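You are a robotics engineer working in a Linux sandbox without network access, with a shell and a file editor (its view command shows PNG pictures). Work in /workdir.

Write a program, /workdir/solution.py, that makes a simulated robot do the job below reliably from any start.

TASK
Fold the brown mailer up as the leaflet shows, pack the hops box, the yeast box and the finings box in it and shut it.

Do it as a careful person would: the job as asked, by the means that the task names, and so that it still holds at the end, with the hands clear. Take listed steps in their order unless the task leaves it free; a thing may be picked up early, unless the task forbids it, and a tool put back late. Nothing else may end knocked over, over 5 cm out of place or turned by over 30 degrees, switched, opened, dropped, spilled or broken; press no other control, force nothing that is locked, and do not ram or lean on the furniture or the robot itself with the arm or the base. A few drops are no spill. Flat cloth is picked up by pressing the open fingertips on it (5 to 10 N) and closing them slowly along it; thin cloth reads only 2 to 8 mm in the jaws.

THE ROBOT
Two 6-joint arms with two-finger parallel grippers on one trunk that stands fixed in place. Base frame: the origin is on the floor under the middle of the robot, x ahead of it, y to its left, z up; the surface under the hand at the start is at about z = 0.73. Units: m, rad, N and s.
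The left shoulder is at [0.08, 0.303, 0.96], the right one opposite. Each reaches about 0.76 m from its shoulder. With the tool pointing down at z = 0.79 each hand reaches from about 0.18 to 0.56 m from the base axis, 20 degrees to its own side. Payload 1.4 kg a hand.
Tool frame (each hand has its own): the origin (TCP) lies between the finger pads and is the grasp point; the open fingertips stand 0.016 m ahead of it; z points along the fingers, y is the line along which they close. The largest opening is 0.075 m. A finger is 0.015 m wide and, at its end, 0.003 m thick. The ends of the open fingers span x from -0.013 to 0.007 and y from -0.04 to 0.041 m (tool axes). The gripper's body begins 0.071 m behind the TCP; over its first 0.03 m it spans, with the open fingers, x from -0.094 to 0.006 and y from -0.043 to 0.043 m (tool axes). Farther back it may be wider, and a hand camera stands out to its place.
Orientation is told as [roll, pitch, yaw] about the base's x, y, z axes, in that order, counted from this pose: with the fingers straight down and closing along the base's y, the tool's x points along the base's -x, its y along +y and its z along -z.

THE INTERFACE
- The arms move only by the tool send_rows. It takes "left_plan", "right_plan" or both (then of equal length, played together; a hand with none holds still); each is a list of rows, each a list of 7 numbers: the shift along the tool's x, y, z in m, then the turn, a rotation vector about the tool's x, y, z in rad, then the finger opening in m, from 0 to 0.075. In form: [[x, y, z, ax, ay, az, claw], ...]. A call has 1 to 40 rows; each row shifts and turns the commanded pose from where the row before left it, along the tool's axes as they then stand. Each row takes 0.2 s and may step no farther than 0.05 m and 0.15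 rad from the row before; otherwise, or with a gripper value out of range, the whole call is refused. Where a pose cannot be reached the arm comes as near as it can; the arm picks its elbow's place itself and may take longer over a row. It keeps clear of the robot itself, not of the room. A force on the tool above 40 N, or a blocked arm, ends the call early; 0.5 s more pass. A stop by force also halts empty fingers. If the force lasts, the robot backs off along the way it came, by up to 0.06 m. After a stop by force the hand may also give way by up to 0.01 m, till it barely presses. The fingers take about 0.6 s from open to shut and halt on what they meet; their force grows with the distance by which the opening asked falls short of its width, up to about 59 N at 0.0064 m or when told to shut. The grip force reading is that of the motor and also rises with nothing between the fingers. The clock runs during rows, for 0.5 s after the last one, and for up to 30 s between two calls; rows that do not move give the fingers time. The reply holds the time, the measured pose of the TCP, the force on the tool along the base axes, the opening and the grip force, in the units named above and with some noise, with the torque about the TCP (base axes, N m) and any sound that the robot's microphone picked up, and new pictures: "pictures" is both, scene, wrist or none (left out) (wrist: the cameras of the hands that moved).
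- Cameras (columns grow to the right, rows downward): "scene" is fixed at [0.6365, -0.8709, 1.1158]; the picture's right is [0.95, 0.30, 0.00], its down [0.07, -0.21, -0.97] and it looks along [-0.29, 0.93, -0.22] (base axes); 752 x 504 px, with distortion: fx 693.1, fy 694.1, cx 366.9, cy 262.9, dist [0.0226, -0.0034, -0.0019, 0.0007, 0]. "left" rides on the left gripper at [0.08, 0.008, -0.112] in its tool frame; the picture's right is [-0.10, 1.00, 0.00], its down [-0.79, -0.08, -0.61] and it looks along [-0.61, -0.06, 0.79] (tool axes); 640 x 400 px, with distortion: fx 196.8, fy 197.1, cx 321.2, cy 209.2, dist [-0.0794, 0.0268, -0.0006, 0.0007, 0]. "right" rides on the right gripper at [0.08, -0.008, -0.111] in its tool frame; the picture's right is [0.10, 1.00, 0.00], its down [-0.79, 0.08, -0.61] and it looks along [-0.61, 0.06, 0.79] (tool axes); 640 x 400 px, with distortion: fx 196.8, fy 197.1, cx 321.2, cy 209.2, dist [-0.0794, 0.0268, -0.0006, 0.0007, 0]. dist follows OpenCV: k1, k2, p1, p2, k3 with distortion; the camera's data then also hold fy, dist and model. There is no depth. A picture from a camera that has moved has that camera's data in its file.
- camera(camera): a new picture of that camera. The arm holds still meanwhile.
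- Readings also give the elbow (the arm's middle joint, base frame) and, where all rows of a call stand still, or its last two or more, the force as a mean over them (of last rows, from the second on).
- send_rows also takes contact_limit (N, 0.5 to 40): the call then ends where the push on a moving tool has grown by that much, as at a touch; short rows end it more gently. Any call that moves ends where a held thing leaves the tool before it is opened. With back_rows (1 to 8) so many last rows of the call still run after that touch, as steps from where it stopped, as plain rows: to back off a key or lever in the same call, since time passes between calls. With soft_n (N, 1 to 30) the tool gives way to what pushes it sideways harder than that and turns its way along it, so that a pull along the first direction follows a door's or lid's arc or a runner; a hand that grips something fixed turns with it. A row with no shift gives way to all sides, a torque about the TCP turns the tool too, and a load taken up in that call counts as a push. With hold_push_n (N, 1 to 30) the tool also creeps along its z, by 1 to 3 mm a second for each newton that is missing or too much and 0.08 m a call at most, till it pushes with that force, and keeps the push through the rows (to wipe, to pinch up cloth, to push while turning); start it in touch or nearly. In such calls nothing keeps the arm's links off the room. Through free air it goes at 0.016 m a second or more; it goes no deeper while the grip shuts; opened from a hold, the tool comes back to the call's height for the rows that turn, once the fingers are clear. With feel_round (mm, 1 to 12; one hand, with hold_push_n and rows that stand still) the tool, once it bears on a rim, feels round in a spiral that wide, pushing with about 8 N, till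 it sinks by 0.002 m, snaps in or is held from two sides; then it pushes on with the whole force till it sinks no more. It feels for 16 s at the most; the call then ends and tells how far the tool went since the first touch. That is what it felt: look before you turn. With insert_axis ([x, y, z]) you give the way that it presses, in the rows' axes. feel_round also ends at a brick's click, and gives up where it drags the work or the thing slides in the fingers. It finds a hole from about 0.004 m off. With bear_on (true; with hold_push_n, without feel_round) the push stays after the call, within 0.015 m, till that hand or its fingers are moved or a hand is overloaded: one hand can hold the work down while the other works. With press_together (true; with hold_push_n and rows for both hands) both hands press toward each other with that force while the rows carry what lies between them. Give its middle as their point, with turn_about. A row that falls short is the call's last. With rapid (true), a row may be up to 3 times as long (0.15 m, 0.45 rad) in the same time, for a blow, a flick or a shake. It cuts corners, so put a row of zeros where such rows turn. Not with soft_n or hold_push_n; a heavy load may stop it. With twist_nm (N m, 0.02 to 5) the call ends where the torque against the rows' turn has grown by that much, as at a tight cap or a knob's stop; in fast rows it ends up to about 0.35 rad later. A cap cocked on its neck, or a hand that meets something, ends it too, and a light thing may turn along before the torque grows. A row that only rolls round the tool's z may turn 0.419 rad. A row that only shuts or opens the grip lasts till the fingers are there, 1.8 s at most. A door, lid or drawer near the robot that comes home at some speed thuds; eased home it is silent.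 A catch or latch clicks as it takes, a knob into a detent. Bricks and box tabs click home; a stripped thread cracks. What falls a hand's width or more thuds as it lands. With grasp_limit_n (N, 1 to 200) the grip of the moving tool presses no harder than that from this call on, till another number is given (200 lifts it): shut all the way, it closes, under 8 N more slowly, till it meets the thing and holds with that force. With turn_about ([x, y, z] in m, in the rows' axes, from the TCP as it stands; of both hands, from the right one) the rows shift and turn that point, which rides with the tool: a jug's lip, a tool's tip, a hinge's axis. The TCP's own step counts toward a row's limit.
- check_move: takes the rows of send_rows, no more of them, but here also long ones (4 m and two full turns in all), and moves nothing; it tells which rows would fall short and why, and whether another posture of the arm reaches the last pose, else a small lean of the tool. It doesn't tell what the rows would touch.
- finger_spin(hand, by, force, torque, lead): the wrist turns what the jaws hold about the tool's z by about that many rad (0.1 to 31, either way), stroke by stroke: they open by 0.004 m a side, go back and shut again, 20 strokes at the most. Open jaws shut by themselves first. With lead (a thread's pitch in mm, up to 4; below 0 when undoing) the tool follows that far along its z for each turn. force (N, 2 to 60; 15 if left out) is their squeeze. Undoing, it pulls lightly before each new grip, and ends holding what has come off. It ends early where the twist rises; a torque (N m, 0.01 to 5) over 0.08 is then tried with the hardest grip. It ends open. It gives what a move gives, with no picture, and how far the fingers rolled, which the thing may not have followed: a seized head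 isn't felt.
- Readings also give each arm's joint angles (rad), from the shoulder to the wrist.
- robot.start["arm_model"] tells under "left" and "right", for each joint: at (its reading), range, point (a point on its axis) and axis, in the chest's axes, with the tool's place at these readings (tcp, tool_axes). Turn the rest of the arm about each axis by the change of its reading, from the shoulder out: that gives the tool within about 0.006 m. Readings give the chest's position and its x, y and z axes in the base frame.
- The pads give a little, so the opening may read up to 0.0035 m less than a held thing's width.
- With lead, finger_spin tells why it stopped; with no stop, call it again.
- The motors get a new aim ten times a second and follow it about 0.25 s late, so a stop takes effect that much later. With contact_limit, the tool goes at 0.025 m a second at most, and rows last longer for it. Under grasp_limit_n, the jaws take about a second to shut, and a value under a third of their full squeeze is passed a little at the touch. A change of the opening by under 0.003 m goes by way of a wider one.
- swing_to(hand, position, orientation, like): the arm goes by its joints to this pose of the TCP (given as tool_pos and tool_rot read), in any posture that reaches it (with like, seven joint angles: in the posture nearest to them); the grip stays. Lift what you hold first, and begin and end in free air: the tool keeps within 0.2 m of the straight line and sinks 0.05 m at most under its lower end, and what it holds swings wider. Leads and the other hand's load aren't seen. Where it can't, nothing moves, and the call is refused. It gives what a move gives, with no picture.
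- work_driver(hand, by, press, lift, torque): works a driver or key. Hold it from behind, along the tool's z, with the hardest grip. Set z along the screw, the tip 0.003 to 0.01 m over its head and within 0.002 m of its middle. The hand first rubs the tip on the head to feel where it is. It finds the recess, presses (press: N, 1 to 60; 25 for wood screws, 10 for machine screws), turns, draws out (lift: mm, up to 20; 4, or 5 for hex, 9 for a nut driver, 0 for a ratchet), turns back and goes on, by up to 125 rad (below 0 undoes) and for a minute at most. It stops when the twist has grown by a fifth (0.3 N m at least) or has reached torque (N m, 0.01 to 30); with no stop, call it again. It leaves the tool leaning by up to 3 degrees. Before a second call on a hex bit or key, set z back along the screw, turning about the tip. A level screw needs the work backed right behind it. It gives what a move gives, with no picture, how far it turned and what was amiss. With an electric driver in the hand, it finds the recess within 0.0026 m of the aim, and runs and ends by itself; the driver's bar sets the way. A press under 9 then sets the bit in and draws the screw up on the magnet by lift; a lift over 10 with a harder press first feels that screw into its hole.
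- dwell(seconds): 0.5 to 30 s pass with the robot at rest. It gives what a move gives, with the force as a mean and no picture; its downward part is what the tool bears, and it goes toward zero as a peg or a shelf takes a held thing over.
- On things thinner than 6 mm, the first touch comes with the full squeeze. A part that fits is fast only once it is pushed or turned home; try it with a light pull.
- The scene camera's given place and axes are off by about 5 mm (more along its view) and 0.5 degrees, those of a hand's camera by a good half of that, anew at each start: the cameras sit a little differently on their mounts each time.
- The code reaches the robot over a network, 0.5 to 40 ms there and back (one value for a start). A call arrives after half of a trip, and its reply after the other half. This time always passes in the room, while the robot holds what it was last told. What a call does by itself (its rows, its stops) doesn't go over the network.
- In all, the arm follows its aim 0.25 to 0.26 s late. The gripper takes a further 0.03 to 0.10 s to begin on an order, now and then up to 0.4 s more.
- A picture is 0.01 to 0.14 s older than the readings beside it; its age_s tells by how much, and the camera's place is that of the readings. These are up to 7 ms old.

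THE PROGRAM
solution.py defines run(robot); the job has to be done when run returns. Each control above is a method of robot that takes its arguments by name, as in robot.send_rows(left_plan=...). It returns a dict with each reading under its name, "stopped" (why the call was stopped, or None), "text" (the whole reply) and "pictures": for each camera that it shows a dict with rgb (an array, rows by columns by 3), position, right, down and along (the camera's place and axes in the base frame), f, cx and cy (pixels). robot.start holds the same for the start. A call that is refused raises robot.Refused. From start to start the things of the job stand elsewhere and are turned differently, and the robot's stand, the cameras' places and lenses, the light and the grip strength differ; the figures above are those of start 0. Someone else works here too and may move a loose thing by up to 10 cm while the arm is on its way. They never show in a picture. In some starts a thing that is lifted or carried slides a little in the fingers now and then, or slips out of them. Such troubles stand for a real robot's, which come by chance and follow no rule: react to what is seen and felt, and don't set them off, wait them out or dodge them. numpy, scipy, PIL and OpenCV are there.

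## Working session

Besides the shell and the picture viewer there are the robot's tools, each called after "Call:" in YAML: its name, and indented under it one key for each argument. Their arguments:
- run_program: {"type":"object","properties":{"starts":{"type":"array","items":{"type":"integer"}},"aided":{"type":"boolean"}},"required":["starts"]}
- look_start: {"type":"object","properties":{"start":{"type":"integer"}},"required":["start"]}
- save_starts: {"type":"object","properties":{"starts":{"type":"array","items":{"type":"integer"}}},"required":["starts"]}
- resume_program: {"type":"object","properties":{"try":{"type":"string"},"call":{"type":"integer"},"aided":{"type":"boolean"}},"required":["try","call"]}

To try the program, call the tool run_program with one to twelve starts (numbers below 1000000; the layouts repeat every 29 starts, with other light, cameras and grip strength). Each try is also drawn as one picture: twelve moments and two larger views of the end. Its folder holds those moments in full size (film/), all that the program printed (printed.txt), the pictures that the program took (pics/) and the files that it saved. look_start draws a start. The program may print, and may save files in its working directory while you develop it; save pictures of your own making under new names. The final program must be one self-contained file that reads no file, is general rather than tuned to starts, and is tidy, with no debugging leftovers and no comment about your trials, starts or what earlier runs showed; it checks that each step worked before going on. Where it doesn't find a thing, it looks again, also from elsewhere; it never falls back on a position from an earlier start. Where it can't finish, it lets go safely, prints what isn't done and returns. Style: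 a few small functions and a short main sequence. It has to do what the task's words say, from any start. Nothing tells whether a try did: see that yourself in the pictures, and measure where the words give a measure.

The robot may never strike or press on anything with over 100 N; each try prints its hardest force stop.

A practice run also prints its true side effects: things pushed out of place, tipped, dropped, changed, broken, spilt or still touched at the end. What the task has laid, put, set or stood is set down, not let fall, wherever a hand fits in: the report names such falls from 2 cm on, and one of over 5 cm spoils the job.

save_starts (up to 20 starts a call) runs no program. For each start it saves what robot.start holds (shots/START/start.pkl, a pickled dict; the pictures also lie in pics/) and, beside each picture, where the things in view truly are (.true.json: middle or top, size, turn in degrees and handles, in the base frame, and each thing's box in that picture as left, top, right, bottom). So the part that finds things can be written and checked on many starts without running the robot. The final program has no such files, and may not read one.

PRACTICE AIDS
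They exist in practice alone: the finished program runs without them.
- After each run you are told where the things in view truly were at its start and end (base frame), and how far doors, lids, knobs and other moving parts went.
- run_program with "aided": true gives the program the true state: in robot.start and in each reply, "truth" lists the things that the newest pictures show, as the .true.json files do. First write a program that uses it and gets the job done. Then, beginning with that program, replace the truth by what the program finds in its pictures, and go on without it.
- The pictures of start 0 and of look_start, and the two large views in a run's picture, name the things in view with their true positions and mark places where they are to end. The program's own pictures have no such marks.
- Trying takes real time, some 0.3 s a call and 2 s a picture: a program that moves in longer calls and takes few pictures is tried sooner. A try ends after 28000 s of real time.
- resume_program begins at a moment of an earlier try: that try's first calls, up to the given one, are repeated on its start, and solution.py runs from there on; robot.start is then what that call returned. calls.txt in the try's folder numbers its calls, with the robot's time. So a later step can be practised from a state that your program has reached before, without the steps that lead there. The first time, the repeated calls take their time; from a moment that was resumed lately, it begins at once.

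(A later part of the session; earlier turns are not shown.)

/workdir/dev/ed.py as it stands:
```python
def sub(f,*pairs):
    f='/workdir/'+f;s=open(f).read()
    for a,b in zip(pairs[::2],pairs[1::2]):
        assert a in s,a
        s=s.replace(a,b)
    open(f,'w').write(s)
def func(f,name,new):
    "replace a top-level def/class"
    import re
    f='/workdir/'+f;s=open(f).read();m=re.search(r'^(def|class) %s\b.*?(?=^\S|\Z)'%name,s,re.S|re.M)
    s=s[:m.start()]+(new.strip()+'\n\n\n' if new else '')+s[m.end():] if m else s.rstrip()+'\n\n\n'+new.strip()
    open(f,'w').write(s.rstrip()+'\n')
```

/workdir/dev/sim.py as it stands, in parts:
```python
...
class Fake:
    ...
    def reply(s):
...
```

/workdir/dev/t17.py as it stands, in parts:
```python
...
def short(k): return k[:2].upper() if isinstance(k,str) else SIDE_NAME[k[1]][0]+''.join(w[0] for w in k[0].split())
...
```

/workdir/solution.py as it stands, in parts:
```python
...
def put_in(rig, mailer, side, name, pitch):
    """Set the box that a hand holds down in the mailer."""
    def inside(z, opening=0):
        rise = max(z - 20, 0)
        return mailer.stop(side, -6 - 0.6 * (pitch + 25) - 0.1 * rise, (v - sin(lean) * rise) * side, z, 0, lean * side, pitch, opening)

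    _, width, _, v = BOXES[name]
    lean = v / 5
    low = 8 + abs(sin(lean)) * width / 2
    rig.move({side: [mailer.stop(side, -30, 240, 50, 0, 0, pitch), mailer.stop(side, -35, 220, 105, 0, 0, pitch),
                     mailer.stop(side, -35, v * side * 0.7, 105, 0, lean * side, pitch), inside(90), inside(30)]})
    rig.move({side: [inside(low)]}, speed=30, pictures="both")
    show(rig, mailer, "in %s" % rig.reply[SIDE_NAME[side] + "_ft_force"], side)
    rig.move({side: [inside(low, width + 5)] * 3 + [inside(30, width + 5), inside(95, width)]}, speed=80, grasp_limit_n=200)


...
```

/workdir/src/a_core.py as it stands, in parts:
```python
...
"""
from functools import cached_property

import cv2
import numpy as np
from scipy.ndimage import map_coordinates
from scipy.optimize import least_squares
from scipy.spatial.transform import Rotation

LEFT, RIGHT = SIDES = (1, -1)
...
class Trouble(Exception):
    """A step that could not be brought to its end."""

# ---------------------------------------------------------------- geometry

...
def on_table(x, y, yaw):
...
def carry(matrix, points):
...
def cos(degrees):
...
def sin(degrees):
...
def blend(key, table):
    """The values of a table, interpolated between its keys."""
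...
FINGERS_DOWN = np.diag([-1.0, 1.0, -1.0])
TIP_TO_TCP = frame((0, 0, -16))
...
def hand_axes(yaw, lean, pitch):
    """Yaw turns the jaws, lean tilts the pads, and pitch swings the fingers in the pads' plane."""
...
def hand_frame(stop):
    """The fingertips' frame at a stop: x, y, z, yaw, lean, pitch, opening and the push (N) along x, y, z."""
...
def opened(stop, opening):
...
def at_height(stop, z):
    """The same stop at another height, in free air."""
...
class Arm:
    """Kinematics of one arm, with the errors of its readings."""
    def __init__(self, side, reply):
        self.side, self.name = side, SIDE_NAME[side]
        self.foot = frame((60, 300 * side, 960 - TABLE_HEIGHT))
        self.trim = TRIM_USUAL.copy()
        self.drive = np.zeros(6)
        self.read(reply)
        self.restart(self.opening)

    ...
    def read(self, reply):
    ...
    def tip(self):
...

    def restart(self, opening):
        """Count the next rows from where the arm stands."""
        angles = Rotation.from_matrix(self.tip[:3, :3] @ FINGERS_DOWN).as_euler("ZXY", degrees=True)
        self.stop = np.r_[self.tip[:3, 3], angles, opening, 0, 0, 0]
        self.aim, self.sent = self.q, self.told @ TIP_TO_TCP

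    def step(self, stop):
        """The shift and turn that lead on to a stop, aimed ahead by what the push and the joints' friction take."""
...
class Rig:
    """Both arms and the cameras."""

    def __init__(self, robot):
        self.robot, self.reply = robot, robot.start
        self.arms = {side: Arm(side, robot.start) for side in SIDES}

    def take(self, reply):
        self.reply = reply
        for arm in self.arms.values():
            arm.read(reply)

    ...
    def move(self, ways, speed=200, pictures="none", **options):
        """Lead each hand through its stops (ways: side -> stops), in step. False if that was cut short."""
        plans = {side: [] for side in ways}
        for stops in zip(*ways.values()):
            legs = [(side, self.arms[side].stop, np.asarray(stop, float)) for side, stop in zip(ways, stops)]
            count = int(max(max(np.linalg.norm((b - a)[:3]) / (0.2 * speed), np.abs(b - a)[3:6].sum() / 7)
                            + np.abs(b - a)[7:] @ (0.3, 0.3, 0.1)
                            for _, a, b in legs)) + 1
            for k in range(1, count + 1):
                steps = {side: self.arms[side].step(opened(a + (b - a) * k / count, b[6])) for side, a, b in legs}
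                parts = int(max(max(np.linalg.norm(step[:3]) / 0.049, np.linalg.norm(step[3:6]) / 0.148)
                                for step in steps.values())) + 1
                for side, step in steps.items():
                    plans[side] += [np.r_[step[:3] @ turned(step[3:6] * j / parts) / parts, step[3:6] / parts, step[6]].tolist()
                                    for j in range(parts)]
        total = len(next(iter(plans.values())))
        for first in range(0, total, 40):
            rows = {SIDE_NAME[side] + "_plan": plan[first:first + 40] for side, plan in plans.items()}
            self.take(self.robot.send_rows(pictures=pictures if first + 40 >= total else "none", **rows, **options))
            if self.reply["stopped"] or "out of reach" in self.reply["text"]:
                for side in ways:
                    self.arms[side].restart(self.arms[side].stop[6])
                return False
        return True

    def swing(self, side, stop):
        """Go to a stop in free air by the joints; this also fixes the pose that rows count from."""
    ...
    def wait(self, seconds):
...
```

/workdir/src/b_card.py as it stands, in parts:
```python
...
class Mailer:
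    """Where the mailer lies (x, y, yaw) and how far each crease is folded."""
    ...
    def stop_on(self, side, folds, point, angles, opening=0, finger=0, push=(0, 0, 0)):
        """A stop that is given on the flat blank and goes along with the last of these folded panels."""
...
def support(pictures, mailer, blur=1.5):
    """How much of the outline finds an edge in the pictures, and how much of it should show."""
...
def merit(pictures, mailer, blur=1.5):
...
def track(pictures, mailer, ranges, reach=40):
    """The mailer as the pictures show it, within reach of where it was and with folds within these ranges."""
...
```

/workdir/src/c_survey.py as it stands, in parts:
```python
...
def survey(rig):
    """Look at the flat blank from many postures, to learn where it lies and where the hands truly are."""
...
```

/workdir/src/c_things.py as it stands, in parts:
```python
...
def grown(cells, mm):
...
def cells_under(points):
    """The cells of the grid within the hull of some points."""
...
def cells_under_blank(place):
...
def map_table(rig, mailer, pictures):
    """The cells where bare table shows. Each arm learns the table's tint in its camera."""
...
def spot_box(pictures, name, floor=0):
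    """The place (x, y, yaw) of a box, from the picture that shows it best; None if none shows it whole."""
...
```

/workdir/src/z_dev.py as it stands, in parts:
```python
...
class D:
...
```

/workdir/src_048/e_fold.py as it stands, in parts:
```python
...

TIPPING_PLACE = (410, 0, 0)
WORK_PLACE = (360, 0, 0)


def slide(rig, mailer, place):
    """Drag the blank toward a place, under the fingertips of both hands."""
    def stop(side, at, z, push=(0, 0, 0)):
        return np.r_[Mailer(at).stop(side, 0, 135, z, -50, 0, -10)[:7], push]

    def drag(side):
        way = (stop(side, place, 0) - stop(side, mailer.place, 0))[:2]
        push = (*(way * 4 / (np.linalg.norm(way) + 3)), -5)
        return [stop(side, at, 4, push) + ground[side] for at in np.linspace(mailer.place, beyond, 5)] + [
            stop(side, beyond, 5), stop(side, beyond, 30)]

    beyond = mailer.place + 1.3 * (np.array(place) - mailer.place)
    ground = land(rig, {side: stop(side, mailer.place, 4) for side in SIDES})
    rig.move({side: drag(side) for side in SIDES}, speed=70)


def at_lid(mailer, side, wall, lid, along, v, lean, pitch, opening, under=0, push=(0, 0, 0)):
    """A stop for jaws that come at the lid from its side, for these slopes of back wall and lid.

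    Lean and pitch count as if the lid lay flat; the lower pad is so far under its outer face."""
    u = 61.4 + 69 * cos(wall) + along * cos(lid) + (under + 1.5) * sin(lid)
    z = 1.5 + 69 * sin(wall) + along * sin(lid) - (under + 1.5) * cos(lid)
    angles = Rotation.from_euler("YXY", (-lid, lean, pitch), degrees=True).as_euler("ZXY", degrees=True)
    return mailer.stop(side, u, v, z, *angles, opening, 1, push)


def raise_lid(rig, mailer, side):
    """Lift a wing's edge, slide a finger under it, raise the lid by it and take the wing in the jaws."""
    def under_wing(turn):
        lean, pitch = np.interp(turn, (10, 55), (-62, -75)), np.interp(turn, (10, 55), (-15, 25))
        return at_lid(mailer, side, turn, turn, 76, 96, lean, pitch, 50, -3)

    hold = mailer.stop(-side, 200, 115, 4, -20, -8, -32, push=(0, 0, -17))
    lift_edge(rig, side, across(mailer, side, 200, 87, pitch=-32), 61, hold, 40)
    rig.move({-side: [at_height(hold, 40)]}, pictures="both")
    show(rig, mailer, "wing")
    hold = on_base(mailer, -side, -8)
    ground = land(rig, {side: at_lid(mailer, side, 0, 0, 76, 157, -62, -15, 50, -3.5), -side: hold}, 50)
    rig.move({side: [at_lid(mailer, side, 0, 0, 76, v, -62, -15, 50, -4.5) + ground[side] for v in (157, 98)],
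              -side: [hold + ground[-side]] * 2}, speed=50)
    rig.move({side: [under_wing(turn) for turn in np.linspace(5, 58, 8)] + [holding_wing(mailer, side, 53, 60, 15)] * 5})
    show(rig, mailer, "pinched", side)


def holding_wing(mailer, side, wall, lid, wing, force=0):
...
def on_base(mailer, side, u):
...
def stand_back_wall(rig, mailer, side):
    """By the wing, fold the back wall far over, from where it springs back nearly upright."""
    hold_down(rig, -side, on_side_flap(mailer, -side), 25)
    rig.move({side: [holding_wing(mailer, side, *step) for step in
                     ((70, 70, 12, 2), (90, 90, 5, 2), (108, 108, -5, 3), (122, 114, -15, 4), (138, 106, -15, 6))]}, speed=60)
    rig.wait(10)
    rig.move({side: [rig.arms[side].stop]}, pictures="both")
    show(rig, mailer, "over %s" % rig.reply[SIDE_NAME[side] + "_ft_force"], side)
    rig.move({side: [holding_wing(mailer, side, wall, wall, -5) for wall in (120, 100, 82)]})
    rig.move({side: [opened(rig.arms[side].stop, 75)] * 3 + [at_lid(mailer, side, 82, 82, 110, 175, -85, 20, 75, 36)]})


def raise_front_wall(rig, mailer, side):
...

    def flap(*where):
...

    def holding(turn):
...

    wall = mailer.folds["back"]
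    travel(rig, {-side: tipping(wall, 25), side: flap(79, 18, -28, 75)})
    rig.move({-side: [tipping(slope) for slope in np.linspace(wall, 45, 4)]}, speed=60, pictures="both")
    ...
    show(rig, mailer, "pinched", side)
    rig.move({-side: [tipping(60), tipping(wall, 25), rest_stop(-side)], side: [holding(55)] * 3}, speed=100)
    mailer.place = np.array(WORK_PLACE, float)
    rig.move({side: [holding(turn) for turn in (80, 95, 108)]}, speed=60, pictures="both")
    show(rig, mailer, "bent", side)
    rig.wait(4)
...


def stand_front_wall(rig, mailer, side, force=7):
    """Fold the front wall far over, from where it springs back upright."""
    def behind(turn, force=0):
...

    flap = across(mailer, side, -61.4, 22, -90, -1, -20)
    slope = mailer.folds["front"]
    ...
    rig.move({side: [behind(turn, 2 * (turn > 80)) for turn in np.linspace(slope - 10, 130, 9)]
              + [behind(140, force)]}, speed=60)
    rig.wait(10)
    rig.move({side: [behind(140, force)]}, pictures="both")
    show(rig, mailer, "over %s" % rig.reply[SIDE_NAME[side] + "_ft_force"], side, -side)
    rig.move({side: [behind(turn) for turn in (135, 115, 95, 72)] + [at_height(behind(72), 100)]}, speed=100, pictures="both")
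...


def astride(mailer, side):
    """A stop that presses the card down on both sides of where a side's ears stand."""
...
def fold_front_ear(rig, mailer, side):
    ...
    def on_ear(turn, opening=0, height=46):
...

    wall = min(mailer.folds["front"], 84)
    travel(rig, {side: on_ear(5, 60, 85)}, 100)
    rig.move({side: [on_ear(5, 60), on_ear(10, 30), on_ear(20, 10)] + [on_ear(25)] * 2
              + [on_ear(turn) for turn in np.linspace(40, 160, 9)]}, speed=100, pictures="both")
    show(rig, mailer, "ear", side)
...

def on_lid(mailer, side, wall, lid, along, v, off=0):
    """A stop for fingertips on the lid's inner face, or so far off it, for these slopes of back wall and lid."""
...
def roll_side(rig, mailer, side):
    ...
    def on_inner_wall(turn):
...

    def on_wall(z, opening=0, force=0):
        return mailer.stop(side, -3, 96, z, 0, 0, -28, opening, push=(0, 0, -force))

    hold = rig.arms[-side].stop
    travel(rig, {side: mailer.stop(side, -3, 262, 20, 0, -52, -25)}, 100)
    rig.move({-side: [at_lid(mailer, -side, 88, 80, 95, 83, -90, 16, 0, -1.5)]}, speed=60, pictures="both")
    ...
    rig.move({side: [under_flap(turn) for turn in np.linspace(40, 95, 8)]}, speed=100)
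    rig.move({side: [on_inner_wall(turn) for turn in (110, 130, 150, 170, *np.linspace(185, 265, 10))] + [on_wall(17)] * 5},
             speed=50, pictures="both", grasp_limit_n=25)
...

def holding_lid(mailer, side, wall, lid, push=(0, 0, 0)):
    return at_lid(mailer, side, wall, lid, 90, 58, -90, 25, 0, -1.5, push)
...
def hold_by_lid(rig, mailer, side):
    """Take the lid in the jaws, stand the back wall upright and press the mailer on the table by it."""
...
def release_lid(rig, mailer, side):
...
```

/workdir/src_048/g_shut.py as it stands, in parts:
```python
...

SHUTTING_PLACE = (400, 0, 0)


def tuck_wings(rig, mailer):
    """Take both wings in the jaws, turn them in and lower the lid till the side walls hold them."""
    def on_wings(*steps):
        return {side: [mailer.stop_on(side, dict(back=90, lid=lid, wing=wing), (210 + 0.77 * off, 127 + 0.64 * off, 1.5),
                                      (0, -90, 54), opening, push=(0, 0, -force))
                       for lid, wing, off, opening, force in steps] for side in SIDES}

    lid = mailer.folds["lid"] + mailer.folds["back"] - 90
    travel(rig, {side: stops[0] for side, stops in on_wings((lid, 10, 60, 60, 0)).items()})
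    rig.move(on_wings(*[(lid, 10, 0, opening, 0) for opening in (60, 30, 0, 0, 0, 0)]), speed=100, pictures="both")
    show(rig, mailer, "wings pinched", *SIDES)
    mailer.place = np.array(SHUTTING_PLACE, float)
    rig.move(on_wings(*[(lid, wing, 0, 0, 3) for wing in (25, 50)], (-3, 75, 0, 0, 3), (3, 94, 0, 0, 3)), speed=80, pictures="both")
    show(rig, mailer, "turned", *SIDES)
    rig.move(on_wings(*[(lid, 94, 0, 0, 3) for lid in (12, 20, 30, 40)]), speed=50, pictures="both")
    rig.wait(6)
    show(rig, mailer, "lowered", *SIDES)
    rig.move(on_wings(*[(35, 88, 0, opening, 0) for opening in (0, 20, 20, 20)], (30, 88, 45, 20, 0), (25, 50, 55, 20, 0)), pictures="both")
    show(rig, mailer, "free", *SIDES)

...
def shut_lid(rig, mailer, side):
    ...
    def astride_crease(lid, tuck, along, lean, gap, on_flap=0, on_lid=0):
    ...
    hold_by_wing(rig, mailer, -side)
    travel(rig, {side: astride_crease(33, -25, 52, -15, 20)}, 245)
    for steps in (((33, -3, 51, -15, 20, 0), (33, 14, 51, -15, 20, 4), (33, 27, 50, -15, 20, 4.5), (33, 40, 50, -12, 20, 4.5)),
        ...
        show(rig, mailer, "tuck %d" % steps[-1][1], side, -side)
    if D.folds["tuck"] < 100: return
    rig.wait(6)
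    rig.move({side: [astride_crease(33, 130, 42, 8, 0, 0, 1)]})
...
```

```bash
cd /workdir
mv src/c_survey.py src/d_survey.py && cat > src/d_moves.py <<'E'


# ---------------------------------------------------------------- basic moves

TRAVEL_HEIGHT = 130
# Places from which the hands look at the mailer: u, v, z, yaw, lean and pitch of the left one.
VIEWS = ((-70, 200, 190, -50, 0, -35), (-30, 190, 230, -80, 0, -15), (-40, 230, 230, -25, -15, -15))


def way_to(rig, side, stop, height=TRAVEL_HEIGHT):
    """Stops that lead up, across and down to a stop."""
    now = rig.arms[side].stop
    return [at_height(now, max(now[2], height)), at_height(stop, max(stop[2], height)), stop]


def travel(rig, stops, height=TRAVEL_HEIGHT, **options):
    rig.move({side: way_to(rig, side, stop, height) for side, stop in stops.items()}, **options)


def rest_stop(rig, side):
    return Mailer((0, rig.lane, 0)).stop(side, 330, 290, 170, -35, 0, -10, 75)


def let_go(rig):
    """Open the jaws where they are and draw each hand back along its fingers."""
    for side, arm in rig.arms.items():
        here = arm.standing(min(arm.opening + 30, 75))
        back = np.r_[carry(hand_frame(here), (0, 0, -110 * (here[2] < 185))), here[3:]]
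        with suppress(Interrupted):
            rig.move({side: [here] * 3 + [back]}, speed=100, grasp_limit_n=200)


def across(mailer, side, u, v, yaw=0, finger=1, pitch=-15):
    """Stops for a finger that works across the crease at (u, v): so far out from it, so high, leaning so."""
    out = hand_axes(yaw, 0, 0)[:2, 1] * finger

    def stop(distance, z, lean, opening=0, inward=0, down=0):
        return mailer.stop(side, *((u, v) + out * distance), z, yaw, lean * finger, pitch, opening, finger,
                           (*(-out * inward), -down))
    return stop


def land(rig, stops, height=TRAVEL_HEIGHT):
    """Set the fingertips down at these stops; how much higher than expected each hand finds its ground."""
    travel(rig, {side: at_height(stop, stop[2] + 10) for side, stop in stops.items()}, height)
    rig.move({side: [np.r_[at_height(stop, stop[2] - 0.5)[:7], 0, 0, -4]] for side, stop in stops.items()}, speed=20)
    return {side: np.eye(10)[2] * (rig.arms[side].tip[2, 3] - stop[2]) for side, stop in stops.items()}


def lift_edge(rig, side, flap, length, hold, angle=44, force=10):
    """Bend a flap up off the table by friction on its edge, while the other hand holds the card down."""
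    def stop(turn, down):
        return flap(length * cos(turn), length * sin(turn) + 1, 0.6 * turn - 11, 60, force * cos(turn),
                    force * sin(turn) + down) + ground[side]

    ground = land(rig, {side: flap(length + 3, 1, -11, 70), -side: hold})
    rig.move({side: [flap(length - 3, 1, -11, 60, 3, 6) + ground[side], stop(0, 7)], -side: [hold + ground[-side]] * 2})
    rig.move({side: [stop(0, down) for down in (5, 3, 1, -1)]
              + [stop(turn, -1) for turn in (2, 5, *np.linspace(9, angle, 7))]}, speed=30)  #D lifted
    rig.move({side: [flap(length, length * sin(angle), -11, 70), flap(length + 15, length * sin(angle), -11, 70)]})


def hold_down(rig, side, hold, height=TRAVEL_HEIGHT):
    rig.move({side: [hold + land(rig, {side: hold}, height)[side]]})


def look(rig, mailer, goal=None):
    """Find the mailer anew. The goal holds the folds that were worked on, with the angles they should be within."""
    goal = goal or {}
    springy = [name for name in ("back", "lid", "front") if mailer.folds["back"] > 10 and mailer.folds[name]]
    ranges = {name: (mailer.folds[name] - 20, mailer.folds[name] + 20) for name in springy}
    ranges |= {name: (min(low, -4), 130) for name, (low, _) in goal.items()}
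    hoped = Mailer(mailer.place, mailer.folds | {name: np.mean(limits) for name, limits in goal.items()})
    anchor = Mailer((np.clip(mailer.place[0], 340, 420), np.clip(mailer.place[1], -80, 80), 0))
    pictures = []
    for view in VIEWS:
        rig.move({side: way_to(rig, side, anchor.stop(side, *view, 75), 100) for side in SIDES}, pictures="wrist")
        pictures += rig.pictures()
        for reach in (40, 144):
            found = max((track(pictures, guess, ranges, reach) for guess in (hoped, mailer)[:1 + bool(goal)]),
                        key=lambda option: merit(pictures, option))
            met, expected = support(pictures, found)
            if met > 0.55 * expected:
                mailer.place, mailer.folds = found.place, found.folds
                report(mailer, met / expected, ranges)  #D
                return
    raise Trouble("the mailer is not to be seen")


def achieve(rig, mailer, what, goal, step, *arguments, tries=3):
    """Repeat a step till the folds that it works on are seen within their goal."""
    for _ in range(tries):
        try:
            step(rig, mailer, *arguments)
        except Interrupted:
            let_go(rig)
        look(rig, mailer, goal)
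        if all(low <= mailer.folds[name] <= high for name, (low, high) in goal.items()):
            return
    raise Trouble(what)
E
cd dev && python - <<'E'
from ed import *
import re
sub('src/a_core.py','from functools import','from contextlib import suppress\nfrom functools import','import cached_property\n','import cached_property\nfrom itertools import product\n','from scipy.optimize import least_squares\n','',
'''# ---------------------------------------------------------------- geometry''','''class Interrupted(Trouble):
    """A move that was stopped, or a grip that caught nothing; the step may be tried again."""


# ---------------------------------------------------------------- geometry''',
'''    def restart(self, opening):
        """Count the next rows from where the arm stands."""
        angles = Rotation.from_matrix(self.tip[:3, :3] @ FINGERS_DOWN).as_euler("ZXY", degrees=True)
        self.stop = np.r_[self.tip[:3, 3], angles, opening, 0, 0, 0]
        self.aim, self.sent = self.q, self.told @ TIP_TO_TCP
''','''    def standing(self, opening):
        """The stop at which the hand now is."""
        angles = Rotation.from_matrix(self.tip[:3, :3] @ FINGERS_DOWN).as_euler("ZXY", degrees=True)
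        return np.r_[self.tip[:3, 3], angles, opening, 0, 0, 0]

    def restart(self, opening):
        """Count the next rows from where the arm stands."""
        self.stop, self.aim, self.sent = self.standing(opening), self.q, self.told @ TIP_TO_TCP
''','''        self.drive = np.zeros(6)
''','''        self.drive = np.zeros(6)
        self.table_tint = None
''','''        self.arms = {side: Arm(side, robot.start) for side in SIDES}
''','''        self.arms = {side: Arm(side, robot.start) for side in SIDES}
        self.lane, self.clicks = 0, 0
''','''        self.reply = reply
''','''        self.reply = reply
        self.clicks += reply["text"].count("click")
''','"""Both arms and the cameras."""','"""Both arms and the cameras. The lane is the y along which the mailer is worked on."""',
''', in step. False if that was cut short."""''',''', in step."""''','''                return False
        return True
''','''                if self.reply["stopped"] or first + 40 < total:
                    raise Interrupted("the arm was stopped")
''')
s=open('/workdir/src/e_fold.py').read()
s=re.sub(r'(, )?pictures="both"(, grasp_limit_n=\d+)?\)\n((?:    mailer.folds.*\n)?) +show\(rig, mailer, "([a-z ]+?)( %s)?".*\n',lambda m:(m.group(2) or '')+')  #D '+m.group(4)+'\n'+m.group(3),s)
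open('/workdir/src/e_fold.py','w').write(s)
s=open('/workdir/src/g_shut.py').read()
s=re.sub(r'(, )?pictures="both"(, grasp_limit_n=\d+)?\)\n((?:    rig.wait.*\n)?) +show\(rig, mailer, "([a-z ]+?)( %[sd])?".*\n',lambda m:(m.group(2) or '')+')  #D '+m.group(4)+'\n'+m.group(3),s)
open('/workdir/src/g_shut.py','w').write(s.replace('    if D.folds["tuck"] < 100: return\n',''))
E
grep -n "show(\|pictures=\|#D" ../src/[eg]_*.py | cut -c1-40,90-200; grep -h "stopped\|out of reach" ../runs/*/printed.txt | cut -c1-200 | sort | uniq | head -12
```

```text
../src/e_fold.py:43:    rig.move({-side:
../src/e_fold.py:49:    show(rig, mailer
../src/e_fold.py:71:    rig.move({side: 
../src/e_fold.py:89:    rig.move({-side:5, 4)]}, speed=60)  #D tipped
../src/e_fold.py:92:                 for 0)]}, speed=100)  #D pinched
../src/e_fold.py:95:    rig.move({side: =60)  #D bent
../src/e_fold.py:112:    rig.move({side:
../src/e_fold.py:113:    rig.move({side:[at_height(behind(72), 100)]}, speed=100)  #D stood
../src/e_fold.py:130:    rig.move({side:56, 13)]}, speed=100)  #D ear
../src/e_fold.py:147:              + [on speed=100)  #D ear
../src/e_fold.py:176:    rig.move({-side 0, -1.5)]}, speed=60)  #D tilted
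../src/e_fold.py:178:    rig.move({side:ght(hold, hold[2]), hold]}, speed=60)  #D under
../src/e_fold.py:181:             speed=
../src/e_fold.py:182:    rig.move({side:
../src/e_fold.py:183:    rig.move({side:p_limit_n=200)  #D free
../src/e_fold.py:186:        rig.move({s
../src/e_fold.py:187:    rig.move({side:
../src/e_fold.py:208:    rig.move({side:mailer, side, 89, 82, (0, 0, -9))]}, speed=60)  #D lid held
../src/g_shut.py:17:    rig.move(on_wing30, 0, 0, 0, 0)]), speed=100)  #D wings pinched
../src/g_shut.py:19:    rig.move(on_wing-3, 75, 0, 0, 3), (3, 94, 0, 0, 3)), speed=80)  #D turned
../src/g_shut.py:20:    rig.move(on_wing)]), speed=50)  #D lowered
../src/g_shut.py:22:    rig.move(on_wing, 20, 20)], (30, 88, 45, 20, 0), (25, 50, 55, 20, 0)))  #D free
../src/g_shut.py:35:             speed=6
../src/g_shut.py:56:        rig.move({sipeed=60)  #D tuck
../src/g_shut.py:60:              + [arotop(-side)]})  #D alone
../src/g_shut.py:62:        rig.move({sipeed=60)  #D lid
../src/g_shut.py:63:    rig.move({side: , 0, 70), on_top(92, 0, 70, 3)]}, speed=40)  #D pressed
../src/g_shut.py:65:    rig.move({side: ), 140)]}, speed=60)  #D free
   #10 stopped in row 4 (left hand): the force on the tool passed its limit at 44 N (the readings are from after the stop); the commanded pose is now the measured one
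   #158 left hand out of reach, approached as far as the arm can: row 11 (row 11: joint 4 at its end (1 is at the shoulder); short by 0.008 m and 0.035 rad)
   #16 stopped in row 4 (left hand): the force on the tool passed its limit at 55 N (the readings are from after the stop); the commanded pose is now the measured one
   #164 left hand out of reach, approached as far as the arm can: row 7 (row 7: joint 4 at its end (1 is at the shoulder); short by 0.014 m and 0.07 rad) / the left forearm leant on something, up to 5
   #165 left hand out of reach, approached as far as the arm can: row 5 (row 5: the arm would meet the robot's body; short by 0.028 m and 0.105 rad)
   #175 stops so far: 1, the hardest at 40 N / stopped in row 1 (right hand): the force on the tool passed its limit at 40 N (the readings are from after the stop); the commanded pose is now the measu
   #178 stops so far: 2, the hardest at 46 N / stopped in row 6 (left hand): the force on the tool passed its limit at 46 N (the readings are from after the stop); the commanded pose is now the measur
   #179 stops so far: 3, the hardest at 46 N / stopped in row 3 (left hand): the force on the tool passed its limit at 44 N (the readings are from after the stop); the commanded pose is now the measur
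   #191 stops so far: 4, the hardest at 46 N / stopped in row 1 (left hand): the force on the tool passed its limit at 40 N (the readings are from after the stop); the commanded pose is now the measur
   #204 stops so far: 5, the hardest at 46 N / stopped in row 7 (left hand): the force on the tool passed its limit at 46 N (the readings are from after the stop); the commanded pose is now the measur
   #205 stops so far: 6, the hardest at 46 N / stopped in row 3 (left hand): the force on the tool passed its limit at 45 N (the readings are from after the stop); the commanded pose is now the measur
   #221 stops so far: 7, the hardest at 53 N / stopped in row 1 (left hand): the force on the tool passed its limit at 53 N (the readings are from after the stop); the commanded pose is now the measur
```

```bash
cd /workdir/dev && python - <<'E'
from ed import *
F='src/e_fold.py'
sub(F,'''TIPPING_PLACE = (410, 0, 0)
WORK_PLACE = (360, 0, 0)
''','''# How far ahead of the robot the mailer lies to be tipped, and for all that follows.
TIPPING_X, WORK_X = 405, 392
SQUARE = (79, 104)
''','mailer.place = np.array(WORK_PLACE, float)\n    rig.move({side: [holding(turn)','mailer.place = np.array([mailer.place[0] - 40, rig.lane, 0])\n    rig.move({side: [holding(turn)',
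'    mailer.place = np.array(WORK_PLACE, float)\n','    check_grip(rig, side)\n    mailer.place = np.array([WORK_X, rig.lane, 0.0])\n',
'  #D pinched\n','  #D pinched\n    check_grip(rig, side, 1, 20)\n',
'def slide(','def drag(','def drag(side)','def way(side)','{side: drag(side)','{side: way(side)',
'''        way = (stop(side, place, 0) - stop(side, mailer.place, 0))[:2]
        push = (*(way * 4 / (np.linalg.norm(way) + 3)), -5)''','''        shift = (stop(side, place, 0) - stop(side, mailer.place, 0))[:2]
        push = (*(shift * 4 / (np.linalg.norm(shift) + 3)), -5)''',
'''    beyond = mailer.place + 1.3 * (np.array(place) - mailer.place)
''','''    beyond = place + np.clip(0.3 * (place - mailer.place), -20, 20)
''','''def at_lid(''','''def slide(rig, mailer, x):
    """Bring the blank into the lane, so far ahead of the robot and square to it."""
    place = np.array([x, rig.lane, 0])
    for _ in range(6):
        if (np.abs(mailer.place - place) < (14, 16, 4)).all():
            return
        attempt(rig, mailer, {}, drag, place)
    raise Trouble("the blank does not slide into reach")


def at_lid(''')
func(F,'raise_lid','''
def lift_wing(rig, mailer, side):
    hold = mailer.stop(-side, 200, 115, 4, -20, -8, -32, push=(0, 0, -17))
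    lift_edge(rig, side, across(mailer, side, 200, 87, pitch=-32), 61, hold, 40)


def raise_lid(rig, mailer, side):
    """Lift a wing's edge, slide a finger under it, raise the lid by it and take the wing in the jaws."""
    def under_wing(turn):
        lean, pitch = blend(turn, {10: (-62, -15), 55: (-75, 25)})
        return at_lid(mailer, side, turn, turn, 76, 96, lean, pitch, 50, -3)

    if mailer.folds["back"] < 8:
        achieve(rig, mailer, "the lid does not lift", {("wing", side): (6, 26)}, lift_wing, side, tries=4)
    hold = on_base(mailer, -side, -8)
    ground = land(rig, {side: at_lid(mailer, side, 0, 0, 76, 157, -62, -15, 50, -3.5), -side: hold}, 70)
    rig.move({side: [at_lid(mailer, side, 0, 0, 76, v, -62, -15, 50, -4.5) + ground[side] for v in (157, 98)],
              -side: [hold + ground[-side]] * 2}, speed=50)
    rig.move({side: [under_wing(turn) for turn in np.linspace(5, 58, 8)] + [holding_wing(mailer, side, 53, 60, 15)] * 5})  #D pinched
    check_grip(rig, side)
''')
sub(F,'''    hold_down(rig, -side, on_side_flap''','''    raise_lid(rig, mailer, side)
    hold_down(rig, -side, on_side_flap''','''(138, 106, -15, 6))]}, speed=60)
    rig.wait(10)
    rig.move({side: [rig.arms[side].stop]})  #D over
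''','''(138, 106, -15, 6))]}, speed=60)  #D over
    rig.wait(10)
    mailer.folds["wing", side] = 0
''','def stand_front_wall(rig, mailer, side, force=7)','def stand_front_wall(rig, mailer, side)','''    flap = across(mailer, side, -61.4, 22''','''    hold_by_lid(rig, mailer, -side)
    flap = across(mailer, side, -61.4, 22''','''[behind(140, force)]}, speed=60)
    rig.wait(10)
    rig.move({side: [behind(140, force)]})  #D over
''','''[behind(140, 7), behind(140, 20)]}, speed=60)  #D over
    rig.wait(12)
''','  #D stood\n','  #D stood\n    release_lid(rig, mailer, -side)\n',
'''    wall = min(mailer.folds["front"], 84)
    travel(rig, {side: on_ear(5, 60, 85)}, 100)
    rig.move({side: [on_ear(5, 60), on_ear(10, 30), on_ear(20, 10)] + [on_ear(25)] * 2
              + [on_ear(turn) for turn in np.linspace(40, 160, 9)]}''','''    wall, start = min(mailer.folds["front"], 84), mailer.folds["front ear", side]
    travel(rig, {side: on_ear(start + 5, 60, 85)}, 100)
    rig.move({side: [on_ear(start + turn, opening) for turn, opening in ((5, 60), (10, 30), (20, 10), (25, 0), (25, 0))]
              + [on_ear(turn) for turn in np.linspace(start + 40, 160, 9)]}''',
'''def on_lid(''','''def fold_ears(rig, mailer, side):
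    hold_down(rig, -side, astride(mailer, -side))
    for name, fold in (("back ear", fold_back_ear), ("front ear", fold_front_ear)):
        if not SQUARE[0] <= mailer.folds[name, side] <= SQUARE[1]:
            fold(rig, mailer, side)


def on_lid(''','''    def on_wall(z, opening=0, force=0):
        return mailer.stop(side, -3, 96, z, 0, 0, -28, opening, push=(0, 0, -force))

''','''    hold_by_lid(rig, mailer, -side)
''')
s=open('/workdir/'+F).read();a=s.index('    rig.move({side: [on_inner_wall(turn) for');b=s.index('def holding_lid')
s=s[:a]+'''    rig.move({side: [on_inner_wall(turn) for turn in (110, 130, 150, 170, *np.linspace(185, 265, 10))]},
             speed=50, grasp_limit_n=25)  #D rolled
    lock_wall(rig, mailer, side, clicks)
    release_lid(rig, mailer, -side)


def lock_wall(rig, mailer, side, clicks):
    """Squeeze a rolled wall together and press it down, till the count of clicks has grown."""
    def on_wall(z, opening=0, force=0):
        return mailer.stop(side, -3, 96, z, 0, 0, -28, opening, push=(0, 0, -force))

    for _ in range(3):
        rig.move({side: [on_wall(17, rig.arms[side].stop[6])] + [on_wall(17)] * 7 + [on_wall(17, 0, 14)]},
                 speed=50, grasp_limit_n=25)  #D down
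        check_grip(rig, side, 6, 13)
        rig.move({side: [on_wall(17, 40)] * 3 + [on_wall(90, 40)]}, grasp_limit_n=200)
        top = mailer.stop(side, -12, 92.5, 73.5, 0, 0, -20, push=(0, 0, -12))
        hold_down(rig, side, top, 90)
        rig.move({side: [rig.arms[side].stop] * 4 + [at_height(top, 90), on_wall(100, 40)]})  #D pressed
        if rig.clicks > clicks:
            return


'''+s[b:]
s=s.replace('    hold = rig.arms[-side].stop\n','    hold, clicks = rig.arms[-side].stop, rig.clicks\n').replace('rest_stop(-side)','rest_stop(rig, -side)')
s=s.rstrip()+'''


def fold_up(rig, mailer):
    """Stand the back and front walls up, turn their ears in and roll the side walls over them."""
    achieve(rig, mailer, "the back wall does not stand", {"back": (50, 90), "lid": (-30, 10)}, stand_back_wall, LEFT)
    achieve(rig, mailer, "the front wall does not lift", {"front": (28, 80)}, raise_front_wall, RIGHT)
    achieve(rig, mailer, "the front wall does not stand", {"front": (76, 96)}, stand_front_wall, RIGHT)
    for side in (RIGHT, LEFT):
        ears = {(name, side): SQUARE for name in ("back ear", "front ear")}
        achieve(rig, mailer, "the ears do not stay in", ears, fold_ears, side)
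    for side in SIDES:
        wall = {(name, side): (70, 110) for name in ("outer", "top", "inner")}
        achieve(rig, mailer, "a side wall does not lock", wall, roll_side, side)
        mailer.folds |= dict.fromkeys([*wall, ("back ear", side), ("front ear", side)], 90)
'''
s=s.replace('''    wall = mailer.folds["back"]
    travel(rig, {-side: tipping''','''    slide(rig, mailer, TIPPING_X)
    wall = mailer.folds["back"]
    travel(rig, {-side: tipping''')
open('/workdir/'+F,'w').write(s)
func('src/d_moves.py','achieve','''
def attempt(rig, mailer, goal, step, *arguments):
    """Try a step and look at the outcome; whether the folds are then within their goal."""
    try:
        step(rig, mailer, *arguments)
    except Interrupted:
        note("interrupted", step.__name__)  #D
        let_go(rig)
    look(rig, mailer, goal)
    return all(low <= mailer.folds[name] <= high for name, (low, high) in goal.items())


def achieve(rig, mailer, complaint, goal, step, *arguments, tries=3):
    if not any(attempt(rig, mailer, goal, step, *arguments) for _ in range(tries)):
        raise Trouble(complaint)
''')
sub('src/d_moves.py','def let_go(','''def check_grip(rig, side, least=0.8, most=7):
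    if not least < rig.arms[side].opening < most:
        raise Interrupted("the jaws do not hold what they should")


def let_go(''')
F='src/g_shut.py'
sub(F,'SHUTTING_PLACE = (400, 0, 0)\n\n\n','','rest_stop(-side)','rest_stop(rig, -side)','astride_crease(33, -25, 52, -15, 20)}, 245)','astride_crease(33, -25, 52, -8, 20)}, 240)')
func(F,'tuck_wings','''
def tuck_wings(rig, mailer):
    """Take both wings in the jaws, turn them in and lower the lid till the side walls hold them."""
    def on_wings(*steps):
        return {side: [mailer.stop_on(side, dict(back=90, lid=lid, wing=wing or mailer.folds["wing", side] + 10),
                                      (210 + 0.77 * off, 127 + 0.64 * off, 1.5), (0, -90, 54), opening, push=(0, 0, -force))
                       for lid, wing, off, opening, force in steps] for side in SIDES}

    lid = mailer.folds["lid"] + mailer.folds["back"] - 90
    travel(rig, {side: stops[0] for side, stops in on_wings((lid, None, 60, 60, 0)).items()})
    rig.move(on_wings(*[(lid, None, 0, opening, 0) for opening in (60, 30, 0, 0, 0, 0)]), speed=100)  #D wings pinched
    for side in SIDES:
        check_grip(rig, side)
    mailer.place = np.array([WORK_X + 8, rig.lane, 0.0])
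    rig.move(on_wings((-10, None, 0, 0, 3), (-10, 50, 0, 0, 3), (-3, 75, 0, 0, 3), (3, 94, 0, 0, 3)), speed=80)  #D turned
    rig.move(on_wings(*[(lid, 94, 0, 0, 3) for lid in (12, 20, 30, 40)]), speed=50)  #D lowered
    rig.wait(6)
    rig.move(on_wings(*[(35, 88, 0, opening, 0) for opening in (0, 20, 20, 20)], (30, 88, 45, 20, 0), (25, 50, 55, 20, 0)))
''')
func(F,'shut','''
def shut(rig, mailer):
    """Turn the wings in, then the tuck flap, and press the lid down."""
    wings = {("wing", side): (72, 104) for side in SIDES}
    achieve(rig, mailer, "the wings do not go in", {"lid": (16, 48)} | wings, tuck_wings)
    achieve(rig, mailer, "the lid does not stay shut", {"lid": (83, 97), "tuck": (80, 104)}, shut_lid, LEFT)
''')
E
cat > ../src/f_pack.py <<'E'


# ---------------------------------------------------------------- the boxes

# Where along v each box goes in the mailer, in the order of packing.
BOX_SLOT = {"hops": 51, "finings": -56, "yeast": -5}
# Places from which the hands look for a box: x, y, z, yaw, lean and pitch of the left one.
LOOKOUTS = ((480, 260, 190, 0, 0, -25), (350, 330, 200, 0, 0, -5), (540, 240, 200, -45, 0, -25), (300, 460, 200, 50, 0, -5))
CARRY_HEIGHT = 50
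BESIDE_LID = 215


def side_for(rig, place):
    return LEFT if place[1] > rig.lane else RIGHT


def heading(arm, place):
    return np.degrees(np.arctan2(place[1] - arm.foot[1, 3], place[0] - arm.foot[0, 3]))


def grasp_for(arm, name, place):
    """The easiest stop within reach at which a hand takes a box across its width."""
    ahead = heading(arm, place)
    yaw = ahead + (place[2] - ahead + 90) % 180 - 90
    options = sorted(product(range(-24, 25, 8), (0, 5, -5, 9, -9), range(-10, -51, -5)),
                     key=lambda option: abs(option[0]) + 3 * abs(option[1]) + abs(option[2] + 25))
    stops = [np.r_[place[:2], 5 + abs(lean) / 3, yaw + skew, lean, pitch, min(BOX_SIZE[name][1] + 24 + abs(skew), 75), 0, 0, 0]
             for skew, lean, pitch in options]
    return max(stops, key=lambda stop: min(arm.room(at_height(stop, CARRY_HEIGHT)), 0.12))


def beside(rig, side, x, y, pitch=-25, opening=0):
    """A stop at carrying height near a place, with the hand turned straight ahead and clear of the standing lid."""
    y = rig.lane + side * max(side * (y - rig.lane), BESIDE_LID)
    return np.array([np.clip(x, 380, 540), y, CARRY_HEIGHT, 0, 0, pitch, opening, 0, 0, 0], float)


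def find_box(rig, name):
    """Look for a box on the table, from one place after another."""
    for lookout in LOOKOUTS:
        stops = {side: Mailer((0, rig.lane, 0)).stop(side, *lookout, 75) for side in SIDES}
        travel(rig, stops, pictures="wrist")
        place = spot_box(rig.pictures(), name)
        if place is not None:
            travel(rig, {side: rest_stop(rig, side) for side in SIDES})
            return place
    raise Trouble(f"the {name} box is not to be seen")


def pick(rig, name, place):
    """Take a box that was last seen at a place, after a close look at it; the side of the hand that holds it."""
    for _ in range(6):
        side = side_for(rig, place)
        arm, width = rig.arms[side], BOX_SIZE[name][1]
        grasp = grasp_for(arm, name, place)
        near = beside(rig, side, *grasp[[0, 1, 5, 6]])
        rig.move({side: [rest_stop(rig, side), at_height(near, 70), at_height(grasp, CARRY_HEIGHT)]}, pictures="wrist")
        seen = spot_box(rig.pictures(), name)
        report_box(name, seen, grasp)  #D
        if seen is not None and np.linalg.norm(seen[:2] - place[:2]) < 20 and abs(sin(seen[2] - place[2])) < 0.3:
            grasp[[0, 1, 3]] += *(seen - place)[:2], (seen[2] - place[2] + 90) % 180 - 90
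            with suppress(Interrupted):
                rig.move({side: [at_height(grasp, 25), grasp] + [opened(grasp, 0)] * 7}, speed=40, grasp_limit_n=25)
                rig.move({side: [opened(at_height(grasp, 40), 0), opened(near, 0)]}, speed=120)
                check_grip(rig, side, width - 6, width + 4)
                return side
        rig.move({side: [arm.standing(75)] * 3 + [at_height(arm.standing(75), CARRY_HEIGHT), near, rest_stop(rig, side)]},
                 grasp_limit_n=200)
        place = find_box(rig, name) if seen is None else seen
    raise Trouble(f"the {name} box cannot be picked up")


def set_down(rig, side, name, stop, up):
    """Lower the box in a hand to a stop, let it go and rise to another stop."""
    width = BOX_SIZE[name][1]
    check_grip(rig, side, width - 6, width + 4)
    rig.move({side: [stop]}, speed=30)  #D set
    rig.move({side: [opened(stop, width + 5)] * 3 + [opened(up, width + 5)]}, speed=80, grasp_limit_n=200)


def choose_lane(rig, mailer, free):
    """Choose the lane so that the blank has room on the table; how far ahead it is to lie while it is flat."""
    def cost(place):
        x, y = place
        flat = cells_under_blank((x + 12, y, 0)) & (GRID[..., 0] > x - 30)
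        return np.sum((flat | cells_in(WORK_X - 60, WORK_X + 70, y - 275, y + 275)) & ~free) + abs(y) - x / 2

    x, rig.lane = min(product(range(265, 326, 10), range(-80, 81, 10)), key=cost)
    return x


def cells_in(near, far, right, left):
    return cells_under(list(product((near, far), (right, left))))


def cells_under_box(name, place):
    return cells_under(carry(on_table(*place), CORNERS * BOX_SIZE[name]))


def clear_the_way(rig, mailer, boxes, free, x):
    """Set aside each box that the card or the hands would sweep, or that the standing lid would bar the way to."""
    y = rig.lane
    busy = np.any([cells_under_blank(place) for place in np.linspace(mailer.place, (x, y, 0), 9)]
                  + [cells_in(x - 135, TIPPING_X + 75, y - 255, y + 255), cells_in(x + 165, x + 285, y, y + 245),
                     cells_in(WORK_X - 35, WORK_X + 55, y - 300, y + 300)], axis=0)
    for name in sorted(boxes, key=lambda name: -abs(boxes[name][1] - y)):
        for _ in range(3):
            arm = rig.arms[side_for(rig, boxes[name])]
            camera = carry(hand_frame(grasp_for(arm, name, boxes[name])), (100, 0, -140))
            barred = abs(boxes[name][1] - y) < 175 or camera[0] < WORK_X + 150 and abs(camera[1] - y) < 190
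            if not barred and not (cells_under_box(name, boxes[name]) & busy).any():
                break
            others = np.any([cells_under_box(other, place) for other, place in boxes.items() if other != name], axis=0)
            try:
                boxes[name] = park(rig, name, boxes[name], free & ~busy & ~grown(others, 25))
                break
            except Interrupted:
                let_go(rig)
                boxes[name] = find_box(rig, name)


def park(rig, name, place, free):
    """Move a box to the nearest free spot within easy reach; its place there."""
    side = pick(rig, name, place)
    arm = rig.arms[side]
    room = cv2.distanceTransform(np.uint8(free), cv2.DIST_L2, 5) * 5
    reach = np.linalg.norm((GRID - arm.foot[:3, 3])[..., :2], axis=2)
    lack = (np.maximum(50 - room, 0) + np.maximum(BESIDE_LID - side * (GRID[..., 1] - rig.lane), 0)
            + np.maximum(np.abs(reach - 440) - 150, 0))
    cost = lack ** 2 + np.linalg.norm(GRID[..., :2] - place[:2], axis=2)
    spot = GRID[np.unravel_index(cost.argmin(), cost.shape)]
    stop = np.r_[spot[:2], 5 + abs(arm.held_at[0]) / 3, heading(arm, spot), arm.held_at, 0, 0, 0, 0]
    note("park", name, place, stop[:6])  #D
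    rig.move({side: [at_height(stop, CARRY_HEIGHT), at_height(stop, 20)]}, speed=120)
    set_down(rig, side, name, stop, at_height(stop, CARRY_HEIGHT))
    rig.move({side: [rest_stop(rig, side)]})
    return stop[[0, 1, 3]]


def put_in(rig, mailer, side, name):
    """Set the box that a hand holds down in the mailer."""
    def inside(z, opening=0):
        rise = max(z - 20, 0)
        return mailer.stop(side, -6 - 0.6 * (pitch + 25) - 0.1 * rise, (v - sin(lean) * rise) * side, z, 0, lean * side, pitch, opening)

    width, v, pitch = BOX_SIZE[name][1], BOX_SLOT[name], rig.arms[side].held_at[1]
    lean = v / 5
    rig.move({side: [mailer.stop(side, -10, BESIDE_LID, CARRY_HEIGHT, 0, 0, pitch), mailer.stop(side, -35, 190, 100, 0, 0, pitch),
                     mailer.stop(side, -35, v * side * 0.7, 100, 0, lean * side, pitch), inside(90), inside(30)]}, speed=150)
    set_down(rig, side, name, inside(8 + abs(sin(lean)) * width / 2), inside(30))
    rig.move({side: [inside(95, width)]})


def pack(rig, mailer, name, place):
    """Put a box in the mailer and see from above that it lies there."""
    for _ in range(3):
        side = pick(rig, name, place)
        attempt(rig, mailer, {}, put_in, side, name)
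        above = mailer.stop(side, -12, -15, 140, -90, 0, 0, 75)
        rig.move({side: [at_height(above, 170), above], -side: [rest_stop(rig, -side)] * 2}, pictures="wrist")
        seen = spot_box(rig.pictures(), name, 3)
        report_box(name, seen, mailer.place)  #D
        if seen is not None and np.linalg.norm(seen[:2] - mailer.place[:2]) < 80:
            return
        rig.move({side: [rest_stop(rig, side)]})
        place = find_box(rig, name)
    raise Trouble(f"the {name} box does not stay in the hand")
E
cat > ../src/h_main.py <<'E'


# ---------------------------------------------------------------- the job

def prepare(rig):
    """Find everything and make room; the mailer, lying flat in its lane, and the places of the boxes."""
    for side in sorted(SIDES, key=lambda side: -side * rig.arms[side].stop[1]):
        rig.swing(side, np.array([340, 260 * side, 200, 0, 0, -10, 75, 0, 0, 0.0]))
    mailer, pictures = survey(rig)
    bare = map_table(rig, mailer, pictures)
    boxes = {name: spot_box(pictures, name) for name in BOX_SLOT}
    boxes = {name: find_box(rig, name) if place is None else place for name, place in boxes.items()}
    covered = np.any([cells_under_blank(mailer.place)] + [cells_under_box(*box) for box in boxes.items()], axis=0)
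    free = bare | grown(covered, 15)
    x = choose_lane(rig, mailer, free)
    note("lane", x, rig.lane)  #D
    clear_the_way(rig, mailer, boxes, free, x)
    look(rig, mailer)
    slide(rig, mailer, x)
    return mailer, boxes


def run(robot):
    rig, undone = Rig(robot), ["folding the mailer", *(f"packing the {name} box" for name in BOX_SLOT), "shutting it"]
    try:
        mailer, boxes = prepare(rig)
        fold_up(rig, mailer)
        del undone[0]
        for name, place in boxes.items():
            pack(rig, mailer, name, place)
            del undone[0]
        shut(rig, mailer)
        print("The mailer is folded, packed and shut.")
    except (Trouble, robot.Refused) as trouble:
        let_go(rig)
        print(f"Stopped because {trouble}. Not done: {', '.join(undone)}.")
E
```

```text
(no output)
```

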